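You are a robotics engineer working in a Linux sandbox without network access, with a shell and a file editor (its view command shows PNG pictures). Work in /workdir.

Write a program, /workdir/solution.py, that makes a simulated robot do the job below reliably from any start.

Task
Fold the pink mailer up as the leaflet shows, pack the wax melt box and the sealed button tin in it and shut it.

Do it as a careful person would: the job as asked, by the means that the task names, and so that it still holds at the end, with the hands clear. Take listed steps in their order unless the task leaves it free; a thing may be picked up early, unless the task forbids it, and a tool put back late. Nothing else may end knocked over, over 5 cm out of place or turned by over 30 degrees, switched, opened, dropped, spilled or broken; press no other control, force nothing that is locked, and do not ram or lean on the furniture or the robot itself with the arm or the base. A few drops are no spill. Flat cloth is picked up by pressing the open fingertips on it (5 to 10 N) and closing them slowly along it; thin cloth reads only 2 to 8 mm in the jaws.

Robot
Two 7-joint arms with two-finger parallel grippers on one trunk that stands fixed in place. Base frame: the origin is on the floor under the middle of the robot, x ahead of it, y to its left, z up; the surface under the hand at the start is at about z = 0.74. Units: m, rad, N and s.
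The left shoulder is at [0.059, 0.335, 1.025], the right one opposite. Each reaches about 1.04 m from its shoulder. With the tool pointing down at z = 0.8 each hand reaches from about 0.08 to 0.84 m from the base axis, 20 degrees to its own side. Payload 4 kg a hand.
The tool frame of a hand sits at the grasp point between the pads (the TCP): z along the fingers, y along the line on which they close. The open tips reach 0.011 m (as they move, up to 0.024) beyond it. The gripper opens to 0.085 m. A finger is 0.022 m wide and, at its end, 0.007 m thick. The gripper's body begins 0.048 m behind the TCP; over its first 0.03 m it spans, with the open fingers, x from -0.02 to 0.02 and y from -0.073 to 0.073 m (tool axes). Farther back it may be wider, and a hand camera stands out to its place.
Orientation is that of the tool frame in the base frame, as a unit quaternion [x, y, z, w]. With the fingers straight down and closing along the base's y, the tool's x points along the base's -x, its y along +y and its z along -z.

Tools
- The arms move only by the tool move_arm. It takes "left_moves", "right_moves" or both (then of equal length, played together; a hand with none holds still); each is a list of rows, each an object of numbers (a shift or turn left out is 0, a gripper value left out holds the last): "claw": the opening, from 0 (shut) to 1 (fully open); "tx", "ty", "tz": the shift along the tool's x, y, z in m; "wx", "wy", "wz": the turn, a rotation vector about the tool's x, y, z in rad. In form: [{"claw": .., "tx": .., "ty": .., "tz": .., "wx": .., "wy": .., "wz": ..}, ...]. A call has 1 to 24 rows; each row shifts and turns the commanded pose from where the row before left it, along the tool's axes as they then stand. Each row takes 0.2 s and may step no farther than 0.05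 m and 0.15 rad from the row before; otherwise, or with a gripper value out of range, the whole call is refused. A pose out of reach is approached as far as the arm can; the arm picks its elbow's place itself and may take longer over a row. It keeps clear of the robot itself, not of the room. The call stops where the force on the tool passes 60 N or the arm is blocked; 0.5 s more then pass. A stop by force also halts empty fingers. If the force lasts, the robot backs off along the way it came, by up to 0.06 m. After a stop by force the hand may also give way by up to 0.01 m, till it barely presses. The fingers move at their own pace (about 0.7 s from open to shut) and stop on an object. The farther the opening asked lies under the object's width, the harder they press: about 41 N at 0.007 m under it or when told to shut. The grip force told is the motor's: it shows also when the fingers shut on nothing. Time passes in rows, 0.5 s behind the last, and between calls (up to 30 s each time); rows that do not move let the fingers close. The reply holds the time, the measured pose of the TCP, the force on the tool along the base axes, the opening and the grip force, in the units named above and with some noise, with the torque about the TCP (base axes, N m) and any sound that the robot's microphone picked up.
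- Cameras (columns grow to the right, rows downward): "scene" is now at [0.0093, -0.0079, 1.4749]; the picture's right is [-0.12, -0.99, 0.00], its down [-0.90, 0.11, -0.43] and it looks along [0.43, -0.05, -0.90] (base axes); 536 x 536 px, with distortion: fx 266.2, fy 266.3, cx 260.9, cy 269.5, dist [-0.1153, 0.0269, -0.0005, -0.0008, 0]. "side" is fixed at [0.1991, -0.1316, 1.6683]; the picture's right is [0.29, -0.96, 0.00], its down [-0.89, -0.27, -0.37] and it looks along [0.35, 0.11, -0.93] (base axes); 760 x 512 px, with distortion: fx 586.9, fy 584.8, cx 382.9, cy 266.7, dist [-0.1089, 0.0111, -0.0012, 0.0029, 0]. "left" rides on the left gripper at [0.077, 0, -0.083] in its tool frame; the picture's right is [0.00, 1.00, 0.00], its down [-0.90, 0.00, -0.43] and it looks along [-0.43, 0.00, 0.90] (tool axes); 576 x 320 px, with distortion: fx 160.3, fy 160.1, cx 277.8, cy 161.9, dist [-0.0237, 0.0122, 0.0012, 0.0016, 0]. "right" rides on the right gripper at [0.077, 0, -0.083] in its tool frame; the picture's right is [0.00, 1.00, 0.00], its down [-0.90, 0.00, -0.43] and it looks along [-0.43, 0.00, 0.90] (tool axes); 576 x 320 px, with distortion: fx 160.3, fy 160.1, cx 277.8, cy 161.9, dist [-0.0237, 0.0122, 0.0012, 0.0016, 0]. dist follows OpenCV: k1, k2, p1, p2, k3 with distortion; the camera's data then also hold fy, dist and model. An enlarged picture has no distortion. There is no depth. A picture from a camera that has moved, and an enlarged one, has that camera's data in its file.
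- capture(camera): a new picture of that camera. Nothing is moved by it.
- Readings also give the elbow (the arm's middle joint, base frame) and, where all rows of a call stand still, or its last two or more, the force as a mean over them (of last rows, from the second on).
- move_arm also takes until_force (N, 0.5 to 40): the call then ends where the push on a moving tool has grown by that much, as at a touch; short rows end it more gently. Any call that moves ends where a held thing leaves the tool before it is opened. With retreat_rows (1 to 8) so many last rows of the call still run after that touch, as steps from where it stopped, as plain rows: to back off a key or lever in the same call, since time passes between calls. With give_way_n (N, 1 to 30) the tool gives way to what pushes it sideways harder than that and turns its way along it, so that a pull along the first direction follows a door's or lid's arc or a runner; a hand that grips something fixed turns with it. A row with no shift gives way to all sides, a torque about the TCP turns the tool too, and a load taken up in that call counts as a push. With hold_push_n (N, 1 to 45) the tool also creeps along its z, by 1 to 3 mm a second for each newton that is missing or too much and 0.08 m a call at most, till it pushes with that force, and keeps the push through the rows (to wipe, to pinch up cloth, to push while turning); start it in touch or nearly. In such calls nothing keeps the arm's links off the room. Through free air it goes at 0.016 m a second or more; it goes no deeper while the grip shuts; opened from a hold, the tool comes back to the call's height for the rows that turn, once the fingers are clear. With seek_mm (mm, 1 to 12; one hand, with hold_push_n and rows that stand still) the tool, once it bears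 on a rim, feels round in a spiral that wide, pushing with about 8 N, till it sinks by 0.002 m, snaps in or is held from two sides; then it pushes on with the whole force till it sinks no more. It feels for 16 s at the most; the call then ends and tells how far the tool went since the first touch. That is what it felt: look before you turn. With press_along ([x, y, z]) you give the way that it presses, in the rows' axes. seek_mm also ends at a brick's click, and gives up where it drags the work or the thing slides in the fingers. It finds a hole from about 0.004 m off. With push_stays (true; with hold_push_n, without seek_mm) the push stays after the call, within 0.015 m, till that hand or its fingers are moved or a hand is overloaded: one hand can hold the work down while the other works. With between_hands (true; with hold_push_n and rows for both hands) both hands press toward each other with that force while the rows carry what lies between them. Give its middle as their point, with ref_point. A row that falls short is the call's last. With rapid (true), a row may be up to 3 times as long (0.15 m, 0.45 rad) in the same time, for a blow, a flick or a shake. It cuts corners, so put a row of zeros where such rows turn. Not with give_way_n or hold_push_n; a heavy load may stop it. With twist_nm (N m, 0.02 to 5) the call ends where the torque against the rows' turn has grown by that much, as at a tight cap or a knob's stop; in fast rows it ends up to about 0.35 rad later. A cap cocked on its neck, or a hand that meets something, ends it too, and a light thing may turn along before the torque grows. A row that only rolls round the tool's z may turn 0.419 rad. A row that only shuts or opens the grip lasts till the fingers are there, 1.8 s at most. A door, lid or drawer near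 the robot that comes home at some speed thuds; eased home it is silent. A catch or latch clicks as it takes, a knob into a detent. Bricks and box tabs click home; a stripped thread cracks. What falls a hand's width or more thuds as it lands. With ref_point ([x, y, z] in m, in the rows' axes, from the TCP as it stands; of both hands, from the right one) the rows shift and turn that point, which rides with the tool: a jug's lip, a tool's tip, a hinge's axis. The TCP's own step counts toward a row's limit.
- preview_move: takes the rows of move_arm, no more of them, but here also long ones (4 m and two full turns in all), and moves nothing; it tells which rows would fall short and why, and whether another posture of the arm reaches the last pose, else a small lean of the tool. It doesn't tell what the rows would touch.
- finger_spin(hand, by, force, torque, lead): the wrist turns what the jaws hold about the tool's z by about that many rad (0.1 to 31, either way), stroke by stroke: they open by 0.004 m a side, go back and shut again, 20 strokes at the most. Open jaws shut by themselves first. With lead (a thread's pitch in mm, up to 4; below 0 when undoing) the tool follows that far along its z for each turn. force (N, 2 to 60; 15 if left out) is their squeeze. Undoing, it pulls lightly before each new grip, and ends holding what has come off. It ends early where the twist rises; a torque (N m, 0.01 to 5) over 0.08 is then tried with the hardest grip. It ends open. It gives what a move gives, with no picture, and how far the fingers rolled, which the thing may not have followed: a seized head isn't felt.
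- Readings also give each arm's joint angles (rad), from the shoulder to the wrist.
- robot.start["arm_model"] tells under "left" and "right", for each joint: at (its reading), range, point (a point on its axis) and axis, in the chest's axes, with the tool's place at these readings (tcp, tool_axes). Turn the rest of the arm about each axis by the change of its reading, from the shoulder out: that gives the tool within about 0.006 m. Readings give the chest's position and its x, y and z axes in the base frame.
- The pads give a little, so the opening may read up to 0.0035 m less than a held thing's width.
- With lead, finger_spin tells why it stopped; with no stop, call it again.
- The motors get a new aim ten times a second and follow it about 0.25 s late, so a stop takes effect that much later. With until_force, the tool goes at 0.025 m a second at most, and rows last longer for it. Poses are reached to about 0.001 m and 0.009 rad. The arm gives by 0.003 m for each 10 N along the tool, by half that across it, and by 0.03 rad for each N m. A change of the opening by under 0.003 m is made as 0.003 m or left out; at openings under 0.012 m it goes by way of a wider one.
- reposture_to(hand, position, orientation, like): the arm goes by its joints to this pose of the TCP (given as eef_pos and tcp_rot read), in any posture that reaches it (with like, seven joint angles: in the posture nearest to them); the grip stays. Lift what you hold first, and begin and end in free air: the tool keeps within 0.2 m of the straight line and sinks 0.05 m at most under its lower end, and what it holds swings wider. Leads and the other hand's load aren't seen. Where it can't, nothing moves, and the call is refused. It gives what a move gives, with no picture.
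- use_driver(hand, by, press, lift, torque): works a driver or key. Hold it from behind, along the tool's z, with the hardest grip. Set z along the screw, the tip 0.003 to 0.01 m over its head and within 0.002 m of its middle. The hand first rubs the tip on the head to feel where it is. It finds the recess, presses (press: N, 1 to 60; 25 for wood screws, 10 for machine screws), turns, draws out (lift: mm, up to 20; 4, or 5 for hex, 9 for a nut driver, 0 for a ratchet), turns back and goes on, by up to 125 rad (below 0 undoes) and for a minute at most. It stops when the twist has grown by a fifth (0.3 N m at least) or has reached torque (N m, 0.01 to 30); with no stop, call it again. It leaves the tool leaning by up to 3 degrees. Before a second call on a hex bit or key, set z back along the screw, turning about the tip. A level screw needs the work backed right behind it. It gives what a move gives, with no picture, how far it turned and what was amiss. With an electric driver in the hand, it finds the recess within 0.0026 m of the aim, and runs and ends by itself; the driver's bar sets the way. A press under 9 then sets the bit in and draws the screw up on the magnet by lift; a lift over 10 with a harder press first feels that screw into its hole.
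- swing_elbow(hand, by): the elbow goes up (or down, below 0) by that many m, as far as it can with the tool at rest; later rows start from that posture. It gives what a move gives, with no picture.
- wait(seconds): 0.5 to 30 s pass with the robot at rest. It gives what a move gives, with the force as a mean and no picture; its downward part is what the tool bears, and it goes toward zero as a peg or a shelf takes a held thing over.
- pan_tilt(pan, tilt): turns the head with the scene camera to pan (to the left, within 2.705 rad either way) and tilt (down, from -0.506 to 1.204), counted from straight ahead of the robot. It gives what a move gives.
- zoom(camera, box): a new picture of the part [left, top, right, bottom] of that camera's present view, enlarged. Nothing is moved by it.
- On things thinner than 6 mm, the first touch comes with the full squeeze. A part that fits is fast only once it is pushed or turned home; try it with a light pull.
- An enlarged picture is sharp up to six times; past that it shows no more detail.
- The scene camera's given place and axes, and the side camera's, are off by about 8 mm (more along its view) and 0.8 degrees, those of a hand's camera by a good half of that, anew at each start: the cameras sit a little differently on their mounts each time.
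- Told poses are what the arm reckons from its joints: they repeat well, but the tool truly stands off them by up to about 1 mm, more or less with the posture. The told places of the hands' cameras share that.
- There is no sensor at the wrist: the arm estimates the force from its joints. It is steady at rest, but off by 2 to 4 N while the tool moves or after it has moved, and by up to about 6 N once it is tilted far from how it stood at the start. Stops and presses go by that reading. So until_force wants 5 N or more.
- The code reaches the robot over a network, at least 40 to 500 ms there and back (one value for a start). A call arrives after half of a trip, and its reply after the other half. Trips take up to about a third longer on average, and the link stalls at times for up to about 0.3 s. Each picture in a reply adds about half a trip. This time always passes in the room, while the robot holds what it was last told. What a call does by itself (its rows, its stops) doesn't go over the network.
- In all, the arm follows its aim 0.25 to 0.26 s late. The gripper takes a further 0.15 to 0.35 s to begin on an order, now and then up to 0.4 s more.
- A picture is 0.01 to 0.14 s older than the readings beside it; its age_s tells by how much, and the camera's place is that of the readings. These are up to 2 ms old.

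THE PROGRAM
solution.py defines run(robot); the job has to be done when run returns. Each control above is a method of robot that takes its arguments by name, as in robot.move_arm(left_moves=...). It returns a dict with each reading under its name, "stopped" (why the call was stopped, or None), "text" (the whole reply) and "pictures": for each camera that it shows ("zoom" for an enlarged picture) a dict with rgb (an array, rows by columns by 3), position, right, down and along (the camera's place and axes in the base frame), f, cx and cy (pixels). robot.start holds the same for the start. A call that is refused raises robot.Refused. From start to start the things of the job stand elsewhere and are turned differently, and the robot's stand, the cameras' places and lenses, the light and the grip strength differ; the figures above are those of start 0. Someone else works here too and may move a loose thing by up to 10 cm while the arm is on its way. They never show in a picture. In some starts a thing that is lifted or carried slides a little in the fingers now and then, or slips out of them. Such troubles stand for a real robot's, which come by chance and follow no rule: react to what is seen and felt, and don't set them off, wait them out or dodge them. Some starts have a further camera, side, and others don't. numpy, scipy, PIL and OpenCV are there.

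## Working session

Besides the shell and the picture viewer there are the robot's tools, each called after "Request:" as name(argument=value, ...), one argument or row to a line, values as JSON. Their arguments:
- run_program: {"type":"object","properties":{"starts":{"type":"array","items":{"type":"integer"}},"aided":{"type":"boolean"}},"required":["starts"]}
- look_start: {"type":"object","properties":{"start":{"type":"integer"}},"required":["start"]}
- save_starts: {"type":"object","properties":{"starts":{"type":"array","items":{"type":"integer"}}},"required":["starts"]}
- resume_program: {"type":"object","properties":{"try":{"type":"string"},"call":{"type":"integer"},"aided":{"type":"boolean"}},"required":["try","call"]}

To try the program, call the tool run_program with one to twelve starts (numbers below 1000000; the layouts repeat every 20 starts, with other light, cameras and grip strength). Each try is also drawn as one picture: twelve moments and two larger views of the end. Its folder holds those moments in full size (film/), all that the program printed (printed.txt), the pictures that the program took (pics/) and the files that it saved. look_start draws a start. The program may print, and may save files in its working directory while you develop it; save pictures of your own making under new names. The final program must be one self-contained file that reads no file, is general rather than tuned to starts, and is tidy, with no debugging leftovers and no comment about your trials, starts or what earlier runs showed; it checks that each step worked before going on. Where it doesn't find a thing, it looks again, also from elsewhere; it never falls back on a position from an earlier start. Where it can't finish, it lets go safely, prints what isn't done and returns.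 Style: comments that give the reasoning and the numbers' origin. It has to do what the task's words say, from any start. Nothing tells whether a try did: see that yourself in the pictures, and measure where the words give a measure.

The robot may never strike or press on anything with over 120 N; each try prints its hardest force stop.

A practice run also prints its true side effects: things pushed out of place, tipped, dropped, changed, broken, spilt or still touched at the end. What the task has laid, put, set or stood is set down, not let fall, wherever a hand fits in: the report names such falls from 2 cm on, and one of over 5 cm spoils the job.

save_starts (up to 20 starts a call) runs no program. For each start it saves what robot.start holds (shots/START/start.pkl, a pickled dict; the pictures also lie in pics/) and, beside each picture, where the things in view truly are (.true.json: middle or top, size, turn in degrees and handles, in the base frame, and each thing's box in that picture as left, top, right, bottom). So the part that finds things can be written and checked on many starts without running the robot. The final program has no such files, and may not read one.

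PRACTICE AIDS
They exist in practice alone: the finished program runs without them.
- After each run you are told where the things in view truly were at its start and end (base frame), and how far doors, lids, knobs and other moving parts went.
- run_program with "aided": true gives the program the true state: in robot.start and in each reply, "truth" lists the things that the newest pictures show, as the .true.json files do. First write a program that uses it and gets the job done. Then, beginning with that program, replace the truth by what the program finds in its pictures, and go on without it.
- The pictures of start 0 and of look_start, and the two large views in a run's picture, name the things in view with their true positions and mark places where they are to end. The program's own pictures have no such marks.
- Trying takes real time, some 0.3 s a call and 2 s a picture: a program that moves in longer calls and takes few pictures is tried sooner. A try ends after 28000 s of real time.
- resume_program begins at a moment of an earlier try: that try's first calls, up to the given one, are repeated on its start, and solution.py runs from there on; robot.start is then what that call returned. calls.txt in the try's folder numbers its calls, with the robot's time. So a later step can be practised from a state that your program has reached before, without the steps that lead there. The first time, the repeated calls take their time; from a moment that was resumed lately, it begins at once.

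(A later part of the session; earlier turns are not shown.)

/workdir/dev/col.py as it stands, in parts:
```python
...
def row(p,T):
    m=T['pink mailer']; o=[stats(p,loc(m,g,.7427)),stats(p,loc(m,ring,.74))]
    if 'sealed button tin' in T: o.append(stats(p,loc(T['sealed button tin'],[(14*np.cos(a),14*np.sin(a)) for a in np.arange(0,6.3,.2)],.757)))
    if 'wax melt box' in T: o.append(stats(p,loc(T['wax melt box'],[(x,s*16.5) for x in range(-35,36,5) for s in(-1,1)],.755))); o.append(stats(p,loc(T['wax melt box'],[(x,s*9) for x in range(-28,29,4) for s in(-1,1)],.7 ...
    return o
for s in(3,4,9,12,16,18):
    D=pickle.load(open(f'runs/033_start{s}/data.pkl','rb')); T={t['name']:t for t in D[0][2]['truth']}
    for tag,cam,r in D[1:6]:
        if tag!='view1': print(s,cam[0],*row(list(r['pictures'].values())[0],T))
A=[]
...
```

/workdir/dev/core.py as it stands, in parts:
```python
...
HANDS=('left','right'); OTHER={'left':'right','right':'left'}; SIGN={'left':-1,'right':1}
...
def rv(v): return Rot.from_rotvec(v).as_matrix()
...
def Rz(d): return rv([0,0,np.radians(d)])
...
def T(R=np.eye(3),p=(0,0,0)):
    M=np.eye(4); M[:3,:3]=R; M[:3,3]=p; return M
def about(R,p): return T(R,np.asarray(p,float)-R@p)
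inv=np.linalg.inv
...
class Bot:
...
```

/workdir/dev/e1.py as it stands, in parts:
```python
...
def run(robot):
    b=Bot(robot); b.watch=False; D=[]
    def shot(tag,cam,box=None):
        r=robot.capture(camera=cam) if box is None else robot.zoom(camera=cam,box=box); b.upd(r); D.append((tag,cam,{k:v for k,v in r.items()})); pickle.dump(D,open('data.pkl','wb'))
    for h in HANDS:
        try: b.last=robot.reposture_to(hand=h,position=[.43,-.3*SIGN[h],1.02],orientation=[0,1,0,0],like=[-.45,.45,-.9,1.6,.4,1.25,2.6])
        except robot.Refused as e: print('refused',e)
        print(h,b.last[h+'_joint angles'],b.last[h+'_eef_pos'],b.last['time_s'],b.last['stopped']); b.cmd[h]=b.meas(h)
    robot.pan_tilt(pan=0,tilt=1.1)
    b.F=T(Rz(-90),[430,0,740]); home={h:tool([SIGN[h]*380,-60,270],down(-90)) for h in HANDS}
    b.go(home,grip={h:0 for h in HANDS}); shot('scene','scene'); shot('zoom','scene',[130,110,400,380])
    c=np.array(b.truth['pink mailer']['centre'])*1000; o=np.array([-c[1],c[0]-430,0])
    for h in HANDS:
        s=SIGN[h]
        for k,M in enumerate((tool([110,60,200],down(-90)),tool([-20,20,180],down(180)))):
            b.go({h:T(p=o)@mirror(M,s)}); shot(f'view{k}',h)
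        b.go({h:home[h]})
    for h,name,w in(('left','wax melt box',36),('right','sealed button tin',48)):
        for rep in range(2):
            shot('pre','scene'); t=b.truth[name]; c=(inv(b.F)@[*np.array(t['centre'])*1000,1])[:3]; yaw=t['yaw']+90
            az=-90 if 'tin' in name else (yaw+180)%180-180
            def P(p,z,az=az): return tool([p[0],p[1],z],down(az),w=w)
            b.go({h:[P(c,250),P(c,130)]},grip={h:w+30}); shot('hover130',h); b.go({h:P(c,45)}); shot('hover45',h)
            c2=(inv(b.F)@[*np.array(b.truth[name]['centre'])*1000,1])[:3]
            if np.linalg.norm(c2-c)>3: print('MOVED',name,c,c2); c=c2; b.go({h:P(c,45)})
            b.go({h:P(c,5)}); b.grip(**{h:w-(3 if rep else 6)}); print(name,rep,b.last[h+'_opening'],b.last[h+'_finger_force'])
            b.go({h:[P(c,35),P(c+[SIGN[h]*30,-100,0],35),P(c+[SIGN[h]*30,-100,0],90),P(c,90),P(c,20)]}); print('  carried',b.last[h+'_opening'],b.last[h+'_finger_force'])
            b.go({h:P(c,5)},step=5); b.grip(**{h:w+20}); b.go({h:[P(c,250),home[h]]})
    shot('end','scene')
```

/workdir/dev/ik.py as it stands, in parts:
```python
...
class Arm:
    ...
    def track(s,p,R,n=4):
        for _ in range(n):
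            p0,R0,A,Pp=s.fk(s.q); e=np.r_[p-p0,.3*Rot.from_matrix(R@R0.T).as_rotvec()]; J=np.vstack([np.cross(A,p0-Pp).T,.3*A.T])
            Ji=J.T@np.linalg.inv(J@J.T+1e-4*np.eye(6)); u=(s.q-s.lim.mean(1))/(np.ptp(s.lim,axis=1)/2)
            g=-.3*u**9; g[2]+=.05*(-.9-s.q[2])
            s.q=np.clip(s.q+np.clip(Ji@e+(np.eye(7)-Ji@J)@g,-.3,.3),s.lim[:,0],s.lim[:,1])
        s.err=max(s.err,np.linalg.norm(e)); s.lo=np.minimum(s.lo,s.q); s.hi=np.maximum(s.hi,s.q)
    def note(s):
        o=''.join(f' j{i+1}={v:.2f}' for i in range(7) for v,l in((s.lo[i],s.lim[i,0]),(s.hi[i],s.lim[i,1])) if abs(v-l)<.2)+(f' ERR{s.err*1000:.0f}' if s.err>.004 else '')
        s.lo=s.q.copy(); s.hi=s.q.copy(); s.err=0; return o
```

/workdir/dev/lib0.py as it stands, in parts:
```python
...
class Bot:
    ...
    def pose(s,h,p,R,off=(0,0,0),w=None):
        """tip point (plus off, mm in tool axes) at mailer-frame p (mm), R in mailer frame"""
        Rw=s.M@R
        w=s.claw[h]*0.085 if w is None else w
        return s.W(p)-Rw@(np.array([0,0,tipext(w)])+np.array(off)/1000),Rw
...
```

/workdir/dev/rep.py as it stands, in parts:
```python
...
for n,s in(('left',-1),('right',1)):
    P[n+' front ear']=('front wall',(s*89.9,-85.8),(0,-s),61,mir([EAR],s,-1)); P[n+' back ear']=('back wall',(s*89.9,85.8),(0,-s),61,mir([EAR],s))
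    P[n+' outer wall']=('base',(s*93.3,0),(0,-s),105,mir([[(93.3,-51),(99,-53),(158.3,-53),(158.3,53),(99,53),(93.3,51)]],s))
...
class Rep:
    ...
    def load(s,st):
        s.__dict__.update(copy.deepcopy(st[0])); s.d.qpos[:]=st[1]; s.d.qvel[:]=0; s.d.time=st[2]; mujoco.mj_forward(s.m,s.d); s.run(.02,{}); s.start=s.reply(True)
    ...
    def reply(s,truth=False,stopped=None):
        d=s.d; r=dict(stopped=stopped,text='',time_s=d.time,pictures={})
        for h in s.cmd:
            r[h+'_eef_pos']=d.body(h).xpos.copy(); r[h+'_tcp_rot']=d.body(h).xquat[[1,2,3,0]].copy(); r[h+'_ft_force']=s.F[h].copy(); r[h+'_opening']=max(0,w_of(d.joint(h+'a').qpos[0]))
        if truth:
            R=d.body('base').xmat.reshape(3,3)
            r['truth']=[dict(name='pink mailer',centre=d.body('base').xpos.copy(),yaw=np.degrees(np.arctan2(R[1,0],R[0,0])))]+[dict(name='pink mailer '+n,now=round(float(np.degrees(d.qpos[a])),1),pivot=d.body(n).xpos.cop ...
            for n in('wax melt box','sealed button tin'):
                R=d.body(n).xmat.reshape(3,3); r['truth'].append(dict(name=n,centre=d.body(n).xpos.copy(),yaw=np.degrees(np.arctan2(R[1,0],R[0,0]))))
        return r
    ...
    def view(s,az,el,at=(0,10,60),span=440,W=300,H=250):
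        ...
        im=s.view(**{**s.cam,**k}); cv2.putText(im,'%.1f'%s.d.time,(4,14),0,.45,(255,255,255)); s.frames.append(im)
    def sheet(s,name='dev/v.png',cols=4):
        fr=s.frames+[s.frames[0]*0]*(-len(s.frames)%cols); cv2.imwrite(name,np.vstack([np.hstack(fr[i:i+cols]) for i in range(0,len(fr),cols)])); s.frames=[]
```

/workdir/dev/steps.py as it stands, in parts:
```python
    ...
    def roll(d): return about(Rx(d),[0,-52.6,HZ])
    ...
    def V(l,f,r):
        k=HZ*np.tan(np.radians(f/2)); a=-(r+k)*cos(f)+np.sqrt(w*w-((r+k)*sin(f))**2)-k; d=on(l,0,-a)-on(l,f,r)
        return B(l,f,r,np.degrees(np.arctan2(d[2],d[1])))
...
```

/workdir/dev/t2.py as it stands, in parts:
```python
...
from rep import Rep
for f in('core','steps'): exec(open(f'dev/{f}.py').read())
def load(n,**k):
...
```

```bash
cd /workdir; cat > dev/vis.py <<'P'
from scipy.optimize import least_squares
TABLE=740.
HZ=1.35
def _panels():
    def rect(x,y0,y1): return [(-x,y0),(x,y0),(x,y1),(-x,y1)]
    P={'base':(None,(0,0),(0,0),rect(93.3,-52.6,52.6)),
       'front':('base',(0,-52.6),(-1,0),[(-90,-52.6),(-90,-117.5),(-11,-117.5),(-8,-109.5),(0,-106.5),(8,-109.5),(11,-117.5),(90,-117.5),(90,-52.6)]),
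       'back':('base',(0,52.6),(1,0),rect(90,52.6,117.6)),
       'lid':('back',(0,117.6),(1,0),rect(82,117.6,218.9)),
       'flap':('lid',(0,218.9),(1,0),[(-76.5,218.9),(76.5,218.9),(76.5,258),(72,269),(60,277),(-60,277),(-72,269),(-76.5,258)])}
    ear=np.array([(89.9,55.8),(133,55.8),(137,59),(137,100),(113,115),(89.9,116.3)])
    for h,s in SIGN.items():
        for name,parent,x,outline in(('front ear','front',89.9,ear*(1,-1)),('back ear','back',89.9,ear),
            ('outer','base',93.3,[(93.3,-53),(158.3,-53),(158.3,53),(93.3,53)]),('top',h+' outer',158.3,[(158.3,-49),(165,-49),(165,49),(158.3,49)]),
            ('inner',h+' top',165,[(165,-49),(227,-46.5),(227,46.5),(165,49)]),('wing','lid',82,[(82,120),(100,125),(112,135),(136,165),(136,193),(82,213)])):
            P[f'{h} {name}']=(parent,(s*x,0),(0,-s),np.array(outline)*(s,1))
    return P
PANELS=_panels()
def panel_frames(angles):
    """Where each panel of the flat blank has been carried to by the folds."""
    F={None:np.eye(4)}
    for name,(parent,pivot,axis,_) in PANELS.items():
        F[name]=F[parent]@about(rv(np.radians(angles.get(name,0))*np.array([*axis,0])),[*pivot,HZ])
    return F
def apply(M,P): return np.asarray(P)@M[:3,:3].T+M[:3,3]
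def frame(x,y,yaw): return T(Rz(yaw),(x,y,TABLE))
def pose_of(F): return np.array([F[0,3],F[1,3],np.degrees(np.arctan2(F[1,0],F[0,0]))])
def outlines(angles,z=HZ):
    F=panel_frames(angles)
    return [apply(F[n],np.c_[p[3],np.full(len(p[3]),z)]) for n,p in PANELS.items()]
def resample(poly,step):
    """points along a closed polygon and the direction of the side each lies on"""
    pts=[];dirs=[]
    for a,b in zip(poly,np.roll(poly,-1,0)):
        L=np.linalg.norm(b-a); n=max(1,round(L/step)); pts.append(a+(b-a)*((np.arange(n)+.5)/n)[:,None]); dirs.append(np.tile((b-a)/L,(n,1)))
    return np.vstack(pts),np.vstack(dirs)
def sample(im,uv):
    uv=np.asarray(uv,np.float32); flat=uv.reshape(-1,2); n=len(flat); flat=np.pad(flat,((0,-n%1024+1024*(n==0)),(0,0))).reshape(-1,1024,2)
    return cv2.remap(im,flat[...,0],flat[...,1],cv2.INTER_LINEAR).ravel()[:n].reshape(uv.shape[:-1])
class View:
    def __init__(s,pic,offset):
        s.offset=offset; s.origin=np.array(pic['position'])*1000; s.axes=np.array([pic['right'],pic['down'],pic['along']])
        s.f=np.array([pic['f'],pic.get('fy',pic['f'])]); s.c=np.array([pic['cx'],pic['cy']]); s.dist=pic.get('dist',np.zeros(5))
        rgb=cv2.GaussianBlur(pic['rgb'].astype(np.float32),(0,0),.8)+4; s.rgb=pic['rgb']
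        s.u=np.log(rgb[...,0]/rgb[...,1]); s.v=np.log(rgb[...,2]/rgb[...,1]); s.lit=rgb.max(-1)>55
        s.pink=(s.lit&(s.u>.14)&(s.v>-.16)&(s.v<.2)).astype(np.float32)
        s.table=(s.lit&(s.u<-.02)&(s.u>-.33)&(s.v>-.06)&(s.v<.28)).astype(np.float32)
        s.vote=s.pink-s.table
    def project(s,P):
        d=((P-s.origin)@s.axes.T-s.offset[:3])@rv(np.radians(s.offset[3:]))
        xy=np.clip(d[...,:2]/np.maximum(d[...,2:],1),-3,3); x,y=xy[...,0],xy[...,1]; r2=x*x+y*y; k1,k2,p1,p2,_=s.dist; g=1+k1*r2+k2*r2*r2
        return np.stack([x*g+2*p1*x*y+p2*(r2+2*x*x),y*g+p1*(r2+2*y*y)+2*p2*x*y],-1)*s.f+s.c
    def silhouette(s,F,angles):
        m=np.zeros(s.u.shape,np.uint8)
        for z in(0,2*HZ):
            for poly in outlines(angles,z): cv2.fillPoly(m,[np.round(s.project(apply(F,resample(poly,12)[0]) if 0 else apply(F,densify(poly)))*16).astype(np.int32)],1,shift=4)
        return m.astype(np.float32)
    def edges(s,F,angles,reach):
        """Model points on the silhouette (mailer frame), the pink-to-table edge found next to each, and its normal."""
        low,along=(np.vstack(a) for a in zip(*(resample(p,5) for p in outlines(angles,0)))); high=np.vstack([resample(p,5)[0] for p in outlines(angles,2*HZ)])
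        uv=s.project(apply(F,low)); t=s.project(apply(F,low+along))-uv; n=t[:,::-1]*(1,-1)/np.maximum(np.linalg.norm(t,axis=1,keepdims=True),1e-6)
        m=s.silhouette(F,angles); n*=np.where(sample(m,uv+3*n)>sample(m,uv-3*n),-1,1)[:,None]
        uv2=s.project(apply(F,high)); outer=(((uv2-uv)*n).sum(1)>0)[:,None]; P=np.where(outer,high,low); uv=np.where(outer,uv2,uv)
        ok=(sample(m,uv+2*n)+sample(m,uv+5*n)<.1)&(sample(m,uv-2*n)>.9); P,uv,n=P[ok],uv[ok],n[ok]
        d=np.arange(-reach-3,reach+3.1,.5); line=uv[:,None]+d[:,None]*n[:,None]; u=sample(s.u,line)
        inside,outside=u[:,:-13],u[:,13:]; mid=(inside+outside)/2; a,b=u[:,6:-7]-mid,u[:,7:-6]-mid
        good=(sample(s.pink,line)[:,:-13]>.9)&(sample(s.table,line)[:,13:]>.9)&(a>0)&(b<=0)
        at=d[6:-7]+.5*a/np.maximum(a-b,1e-6); k=np.where(good,np.abs(at),99).argmin(1); i=np.arange(len(k)); ok=good[i,k]
        return P[ok],(uv+at[i,k][:,None]*n)[ok],n[ok]
def densify(poly): return np.vstack([np.linspace(a,b,4,endpoint=False) for a,b in zip(poly,np.roll(poly,-1,0))])
def search(view,pose,angles,reach,turn,step=10):
    """the pose near the given one that lays most of the model on pink"""
    pts=np.vstack([.88*resample(p,30)[0]+.12*p.mean(0) for p in outlines(angles)])
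    g=np.arange(-reach,reach+1,step); shifts=np.stack([*np.meshgrid(g,g),np.zeros((len(g),)*2)],-1).reshape(-1,1,3); best=(-2,None)
    for a in np.arange(-turn,turn+.1,step*.4):
        score=sample(view.vote,view.project(apply(frame(*pose[:2],pose[2]+a),pts)+shifts)).mean(1); k=score.argmax()
        if score[k]>best[0]: best=(score[k],pose+[*shifts[k,0,:2],a])
    return best
def fit(views,pose,angles,calibrate=(),reaches=(8,4,2)):
    for reach in reaches:
        found=[v.edges(frame(*pose),angles,reach) for v in views]; start=pose
        def residuals(x):
            for o,q in zip(calibrate,x[3:].reshape(-1,6)): o[:]=q
            r=np.concatenate([((v.project(apply(frame(*x[:3]),P))-uv)*n).sum(1) for v,(P,uv,n) in zip(views,found)])
            return np.r_[r/(1+(r/(reach/3))**2)**.25,(x[:3]-start)/10,(x[3:].reshape(-1,6)/[5,5,5,.5,.5,.5]).ravel()]
        sol=least_squares(residuals,np.concatenate([pose,*calibrate]),x_scale='jac',max_nfev=20); r=residuals(sol.x); pose=sol.x[:3]
    n=sum(len(f[0]) for f in found); J=sol.jac
    return pose,n,np.sqrt((r[:n]**2).mean()) if n else 9,np.sqrt(np.diag(np.linalg.inv(J.T@J)))[:3]
P
cat > dev/v1.py <<'P'
import pickle,time,sys
for f in('core','vis'): exec(open(f'dev/{f}.py').read())
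np.set_printoptions(precision=2)
for s in(3,4,9,12,16,18):
    D=pickle.load(open(f'runs/033_start{s}/data.pkl','rb')); m=[t for t in D[0][2]['truth'] if t['name']=='pink mailer'][0]; tr=np.array([*np.array(m['centre'][:2])*1000,m['yaw']])
    cal={c:np.zeros(6) for c in('scene','left','right')}; V=[View(list(r['pictures'].values())[0],cal[cam]) for tag,cam,r in D[:6]]
    t=time.time(); sc,p=search(V[0],np.array([450.,0,0]),{},240,180,20); sc,p=search(V[1],p,{},20,8,5); p0,*_=fit(V[1:2],p,{}); t1=time.time()-t
    p,n,rms,sd=fit(V[1:],p0,{},list(cal.values()),(14,6,3,2))
    print(s,'%.2f'%sc,p0-tr,p-tr,n,'%.2f'%rms,sd,'t %.1f %.1f'%(t1,time.time()-t)); print('   ',*cal.values()); print('   ',*[fit([v],p,{})[0]-p for v in V])
    if s==12:
        ims=[]
        for v in V[1:5]:
            im=cv2.resize(v.rgb,None,fx=1.3,fy=1.3); P,uv,n=v.edges(frame(*p),{},2)
            for q in uv: cv2.circle(im,tuple(np.round((q+.5)*1.3-.5).astype(int)),1,(255,255,0),-1)
            ims.append(np.pad(im,((0,0),(0,60),(0,0)))[-416-(100 if im.shape[0]>500 else 0):][:416,:748])
        cv2.imwrite('dev/v.png',np.vstack([np.hstack(ims[:2]),np.hstack(ims[2:])])[:,:,::-1])
P
python3 dev/v1.py
```

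```text
3 0.89 [-8.69 -3.88  0.47] [-1.08 -0.5   0.01] 1373 0.43 [0.15 0.39 0.19] t 0.6 1.1
    [ 3.8   0.04 -4.11  0.45 -0.59  0.51] [ 1.38  3.05 -4.02  0.26 -0.42 -0.16] [  2.01  -4.88 -10.3   -0.03  -0.04   0.09]
    [ 1.14  0.67 -0.02] [-0.    0.01 -0.  ] [-0.41  0.44  0.12] [ 0.08  0.17 -0.02] [-0.13 -0.11  0.06] [ 0.06 -0.1  -0.05]
4 0.90 [  2.33 -14.23  -0.2 ] [-0.28  0.12  0.07] 1403 0.46 [0.15 0.39 0.2 ] t 0.4 1.0
    [-2.41 10.89 -4.33  0.54 -0.72 -0.16] [ 0.78 -3.03  4.32 -0.05 -0.07  0.21] [ 7.73  1.05 -0.36  0.23 -0.66  0.81]
    [0.95 0.85 0.02] [ 0.02 -0.   -0.  ] [0.03 0.31 0.05] [ 0.12 -0.19 -0.05] [-0.18  0.31  0.02] [-0.08 -0.15 -0.01]
9 1.00 [17.33 -2.21  0.32] [-0.23  0.78 -0.16] 1210 0.45 [0.17 0.43 0.21] t 0.4 1.0
    [-10.69   5.77  14.38  -0.64   0.82   0.69] [ 0.44 -1.68  7.42  0.   -0.4   0.19] [0.79 5.48 7.27 0.4  0.14 0.74]
    [0.85 0.73 0.03] [0.03 0.   0.03] [ 0.78  0.34 -0.08] [ 0.09 -0.32  0.  ] [-0.57  0.49 -0.11] [-0.59 -0.55  0.05]
12 0.98 [-7.65 -1.69 -0.2 ] [ 1.32  1.37 -0.72] 1219 0.43 [0.16 0.42 0.21] t 0.4 1.0
    [-0.72 -5.06 10.23  0.24 -0.09  0.56] [ 2.53  6.23 -3.44  0.68 -0.13  0.32] [ 0.81 -5.4   0.79 -0.1  -0.49  0.46]
    [0.86 0.91 0.01] [-0.01  0.    0.01] [-0.4   0.71  0.14] [ 0.34 -0.18 -0.01] [-0.47  0.31 -0.01] [-0.01 -0.33 -0.1 ]
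16 0.94 [-11.09   0.1    0.43] [ 0.73  0.48 -0.25] 1309 0.46 [0.15 0.42 0.21] t 0.4 0.9
    [-2.85 -0.56  2.12  0.63  0.2   0.62] [-2.3  -0.8   0.24 -0.07  0.51 -0.27] [ 0.26  7.64 -7.51  0.23  0.03 -0.19]
    [0.83 0.8  0.05] [ 0.   -0.01  0.02] [ 0.07 -0.16  0.03] [-0.03 -0.08 -0.07] [0.1  0.21 0.01] [-0.12  0.12  0.04]
18 0.97 [ 4.06 -4.04  0.08] [ 0.88 -0.78  0.65] 1347 0.49 [0.16 0.4  0.21] t 0.4 1.0
    [ 0.27  7.51  1.14  0.32 -0.21 -0.49] [-1.55  4.86  5.83  0.36  0.18  0.58] [-0.1  -3.27  7.35 -0.24 -0.63 -0.51]
    [ 1.13  0.67 -0.01] [ 0.01  0.01 -0.01] [ 0.43 -0.9  -0.09] [-0.38 -0.82 -0.15] [0.48 0.58 0.09] [-0.53  1.28 -0.01]
```

```bash
cd /workdir; sed -i "s/s.c=np.array(\[pic\['cx'\],pic\['cy'\]\]);/s.c=np.array([pic['cx'],pic['cy']])-.5;/" dev/vis.py
cat > dev/v2.py <<'P'
import pickle,time,sys
for f in('core','vis'): exec(open(f'dev/{f}.py').read())
np.set_printoptions(precision=2); acc=0; cnt=0
S=3; X,Y=np.meshgrid(np.arange(0,240,1/S),np.arange(285,-125,-1/S))
for s in(3,4,9,12,16,18):
    D=pickle.load(open(f'runs/033_start{s}/data.pkl','rb')); m=[t for t in D[0][2]['truth'] if t['name']=='pink mailer'][0]; tr=np.array([*np.array(m['centre'][:2])*1000,m['yaw']])
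    cal={c:np.zeros(6) for c in('scene','left','right')}; V=[View(list(r['pictures'].values())[0],cal[cam]) for tag,cam,r in D[:6]]
    p,n,rms,sd=fit(V[1:],fit(V[1:2],search(V[1],tr,{},20,4,5)[1],{})[0],{},list(cal.values()),(14,6,3,2)); print(s,p-tr,'%.2f'%rms,fit(V[:1],p,{})[0]-p)
    for v in V[2:]:
        for k in(1,-1):
            uv=v.project(apply(frame(*p),np.stack([k*X,Y,X*0+2.7],-1))); w=sample(cv2.dilate(v.pink+v.table,np.ones((3,3))),uv)>.5; acc=acc+sample(v.u,uv)*w; cnt=cnt+w
im=cv2.cvtColor(np.clip((acc/np.maximum(cnt,1)+.2)*450,0,255).astype('u1'),cv2.COLOR_GRAY2BGR)
for poly in outlines({}): cv2.polylines(im,[np.round(np.c_[poly[:,0]*S,(285-poly[:,1])*S]).astype('i4')],True,(0,0,255),1)
cv2.imwrite('dev/v.png',im)
P
python3 dev/v2.py
```

```text
3 [-1.07 -0.42  0.03] 0.44 [ 0.21 -0.01 -0.04]
4 [-0.3   0.16  0.08] 0.46 [0.15 0.12 0.01]
9 [-0.24  0.83 -0.12] 0.45 [ 0.02 -0.    0.02]
12 [ 1.33  1.48 -0.71] 0.43 [ 0.03  0.23 -0.01]
16 [ 0.76  0.51 -0.27] 0.46 [0.03 0.06 0.05]
18 [ 0.82 -0.78  0.67] 0.48 [ 0.26 -0.12 -0.02]
```

View /workdir/dev/v.png

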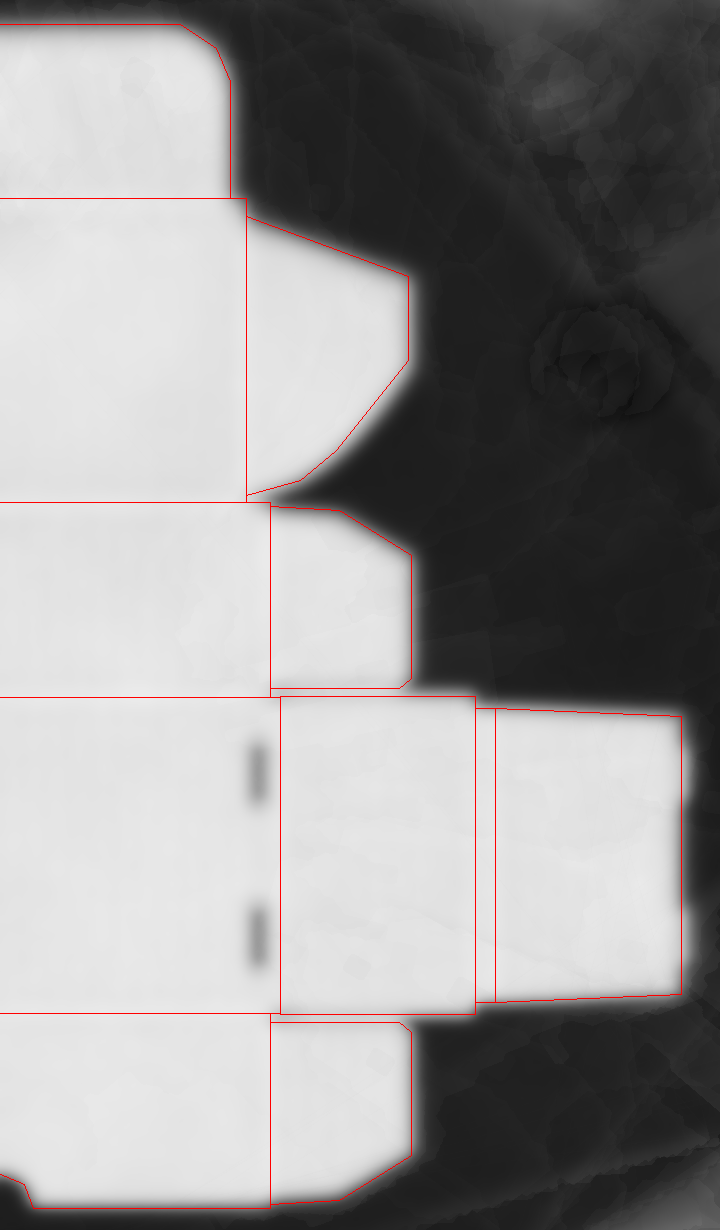

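```bash
cd /workdir; python3 - <<'P'
s=open('dev/vis.py').read()
s=s.replace("[(165,-49),(227,-46.5),(227,46.5),(165,49)]","[(165,-49),(227,-46.5),(227,-38),(230,-35),(230,-19),(227,-16),(227,16),(230,19),(230,35),(227,38),(227,46.5),(165,49)]").replace("(112,135),(136,165),(136,193),(82,213)","(114,135),(136,163),(136,192),(82,212)").replace("(113,115),(89.9,116.3)","(113,114),(89.9,115.5)")
s=s.replace("apply(F,resample(poly,12)[0]) if 0 else apply(F,densify(poly))","apply(F,densify(poly))")
open('dev/vis.py','w').write(s)
P
cat > dev/v3.py <<'P'
import pickle,time,sys
for f in('core','vis'): exec(open(f'dev/{f}.py').read())
rows=[]
for s in(3,9,12,18):
    D=pickle.load(open(f'runs/033_start{s}/data.pkl','rb')); ims=[]
    hv=[d for d in D if d[0].startswith('hover')]
    for name,ds in(('wax melt box',[D[1],hv[0],hv[1]]),('sealed button tin',[D[1],hv[4],hv[5]])):
        for tag,cam,r in ds:
            v=View(list(r['pictures'].values())[0],np.zeros(6)); t=[t for t in r['truth'] if t['name']==name] or t; c=np.array(t[0]['centre'])*1000; uv=v.project(c); k=int(max(12,70*v.f[0]/np.linalg.norm(c-v.origin)))
            ims.append(cv2.resize(cv2.getRectSubPix(v.rgb,(2*k,2*k),tuple(map(float,uv))),(200,200),interpolation=cv2.INTER_CUBIC))
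    rows.append(np.hstack(ims))
cv2.imwrite('dev/v.png',np.vstack(rows)[:,:,::-1])
P
python3 dev/v3.py
```

```text
(no output)
```

View /workdir/dev/v.png

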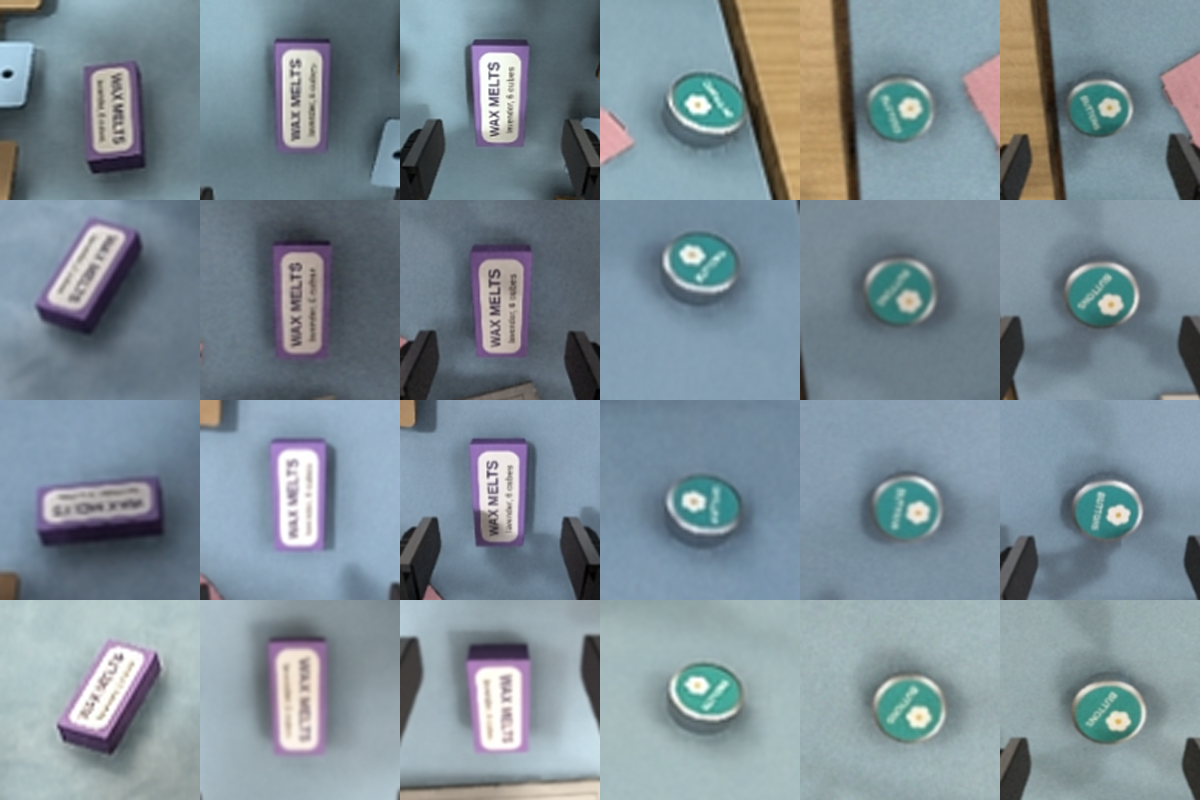

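```bash
cd /workdir; cat > dev/scan.py <<'P'
import sys,io,contextlib; sys.path.insert(0,'dev')
from ik import Arm
for f in('core','steps'): exec(open(f'dev/{f}.py').read())
class Fake:
    def __init__(s):
        s.M={h:T(np.diag([-1.,1,-1]),[.43,-.3*SIGN[h],1.02]) for h in HANDS}; s.arm={h:Arm(h) for h in HANDS}
        for h in HANDS: s.arm[h].track(s.M[h][:3,3],s.M[h][:3,:3],30); s.arm[h].note()
        s.start=s.reply()
    def reply(s):
        r=dict(stopped=None,text='',time_s=0)
        for h in HANDS: r.update({h+'_eef_pos':s.M[h][:3,3],h+'_tcp_rot':Rot.from_matrix(s.M[h][:3,:3]).as_quat(),h+'_ft_force':[0,0,30],h+'_opening':.01})
        return r
    def move_arm(s,**k):
        for h in HANDS:
            for r in k.get(h+'_moves',[]):
                s.M[h]=s.M[h]@T(rv([r['wx'],r['wy'],r['wz']]),[r['tx'],r['ty'],r['tz']]); s.arm[h].track(s.M[h][:3,3],s.M[h][:3,:3],3)
        return s.reply()
    def wait(s,**k): return s.reply()
Bot.rep=lambda *a,**k:None; Bot.keep=lambda s:None
seq=eval(sys.argv[1])
for x,y in eval(sys.argv[2]):
    r=Fake(); b=Bot(r); b.F=T(Rz(-90),[x,y,740]); o=[]
    for st in seq:
        eval(st); n=[h[0]+v for h in HANDS if (v:=r.arm[h].note())]
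        if n: o.append(st.replace('(b','(').replace('(,','(')+':'+','.join(n))
    print(x,y,*o)
P
python3 dev/scan.py "['front_wall(b)','take_wall(b,1)','back_wall(b)']" "[(x,y) for x in(360,380,400,470,500) for y in(-60,0,70)]"; python3 dev/scan.py "['take_wall(b,1)','ears(b,1)','swap(b,-1)','ears(b,-1)','nudge(b,-1)','side_wall(b,-1)','swap(b,1)','side_wall(b,1)','flap(b)','wing(b,1)','swap(b,-1)','wing(b,-1)','steady(b,-1)','let_go(b,-1)','shut(b)']" "[(x,y) for x in(410,440,470) for y in(-60,0,70)]"
```

```text
360 -60 front_wall():r j4=2.33 j7=3.04 ERR8 take_wall(1):l j4=2.39 back_wall():l j4=2.52
360 0 front_wall():r j7=3.05 ERR15 take_wall(1):l j4=2.50 back_wall():l j4=2.53 ERR75,r j1=-3.05 j6=2.04 j7=3.05 ERR221
360 70 take_wall(1):l j4=2.53 ERR54 back_wall():l j4=2.53 ERR191
380 -60 front_wall():r j7=3.04 ERR10 take_wall(1):l j4=2.34 back_wall():l j4=2.47,r j1=-3.05 j6=2.04 j7=3.05 ERR217
380 0 take_wall(1):l j4=2.45 back_wall():l j4=2.53 ERR53
380 70 take_wall(1):l j4=2.53 ERR16 back_wall():l j4=2.53 ERR161
400 -60 front_wall():r j7=3.05 ERR12 back_wall():l j4=2.42,r j1=-3.05 j6=2.04 j7=3.05 ERR194
400 0 take_wall(1):l j4=2.40 back_wall():l j4=2.53 ERR28
400 70 take_wall(1):l j4=2.50 back_wall():l j4=2.53 ERR127
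470 -60
470 0 back_wall():l j4=2.42
470 70 back_wall():l j4=2.53
500 -60
500 0 back_wall():l j4=2.34
500 70 back_wall():l j4=2.44
410 -60 ears(1):r j4=2.38 ERR17 swap(-1):r j7=-3.05 ERR196 ears(-1):l j4=2.39 ERR15,r j7=-3.05 nudge(-1):r j7=-3.05 side_wall(-1):r j4=2.37 j7=-3.05 ERR187 swap(1):l j7=-3.05 ERR314,r j7=-3.05 ERR221 side_wall(1):l j7=-3.05 ERR338,r j7=-3.05 ERR19 flap():l j7=-3.05 wing(1):l j7=-3.05 swap(-1):l j7=-3.05 ERR320,r j7=-3.05 ERR194 wing(-1):l j7=-3.05 ERR126,r j7=-3.05 steady(-1):r j7=-3.05 let_go(-1):r j6=-1.97 j7=-3.05 ERR201 shut():r j4=2.37 j6=-1.97 j7=-3.05 ERR64
410 0 take_wall(1):l j4=2.38 ears(1):r j4=2.39 ERR13 ears(-1):l j4=2.39 ERR16 flap():r j2=2.04
410 70 take_wall(1):l j4=2.47 ears(1):r j4=2.40 ERR4 ears(-1):l j4=2.38 ERR20 swap(1):l j7=-3.05 ERR170 side_wall(1):l j4=2.38 j7=-3.05 ERR176 flap():l j7=-3.05,r j2=2.03 wing(1):l j7=-3.05 swap(-1):l j7=-3.05 ERR210 wing(-1):l j7=-3.05 ERR20
440 -60 ears(1):r ERR5 swap(-1):r j7=-3.05 ERR200 ears(-1):l ERR5,r j7=-3.05 nudge(-1):r j7=-3.05 side_wall(-1):r j7=-3.05 ERR202 swap(1):r j7=-3.05 ERR215 side_wall(1):r j7=-3.05 ERR39 swap(-1):r j7=-3.05 ERR199 wing(-1):r j7=-3.05 steady(-1):r j7=-3.05 let_go(-1):r j6=-1.96 j7=-3.05 ERR206 shut():r j6=-1.96 j7=-3.05 ERR87
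440 0 ears(1):r ERR8 ears(-1):l ERR9 flap():r j2=2.03
440 70 take_wall(1):l j4=2.38 ears(1):r ERR19 swap(-1):r j7=-3.05 ERR334 ears(-1):l ERR22,r j7=-3.05 nudge(-1):r j7=-3.05 side_wall(-1):r j7=-3.05 ERR346 swap(1):l j7=-3.05 ERR183,r j7=-3.05 ERR327 side_wall(1):l j7=-3.05 ERR192,r j7=-3.05 ERR143 flap():l j7=-3.05 wing(1):l j7=-3.05 swap(-1):l j6=-1.84 j7=-3.05 ERR205,r j7=-3.05 ERR336 wing(-1):l j6=-1.84 j7=-3.05 ERR42,r j7=-3.05 steady(-1):r j7=-3.05 let_go(-1):r j6=-1.85 j7=-3.05 ERR326 shut():r j6=-1.89 j7=-3.05 ERR216
470 -60 ears(1):r ERR9 flap():r j2=2.03 j7=2.86
470 0 ears(-1):l ERR4 flap():r j2=2.03
470 70 ears(-1):l ERR25 flap():r j2=2.03
```

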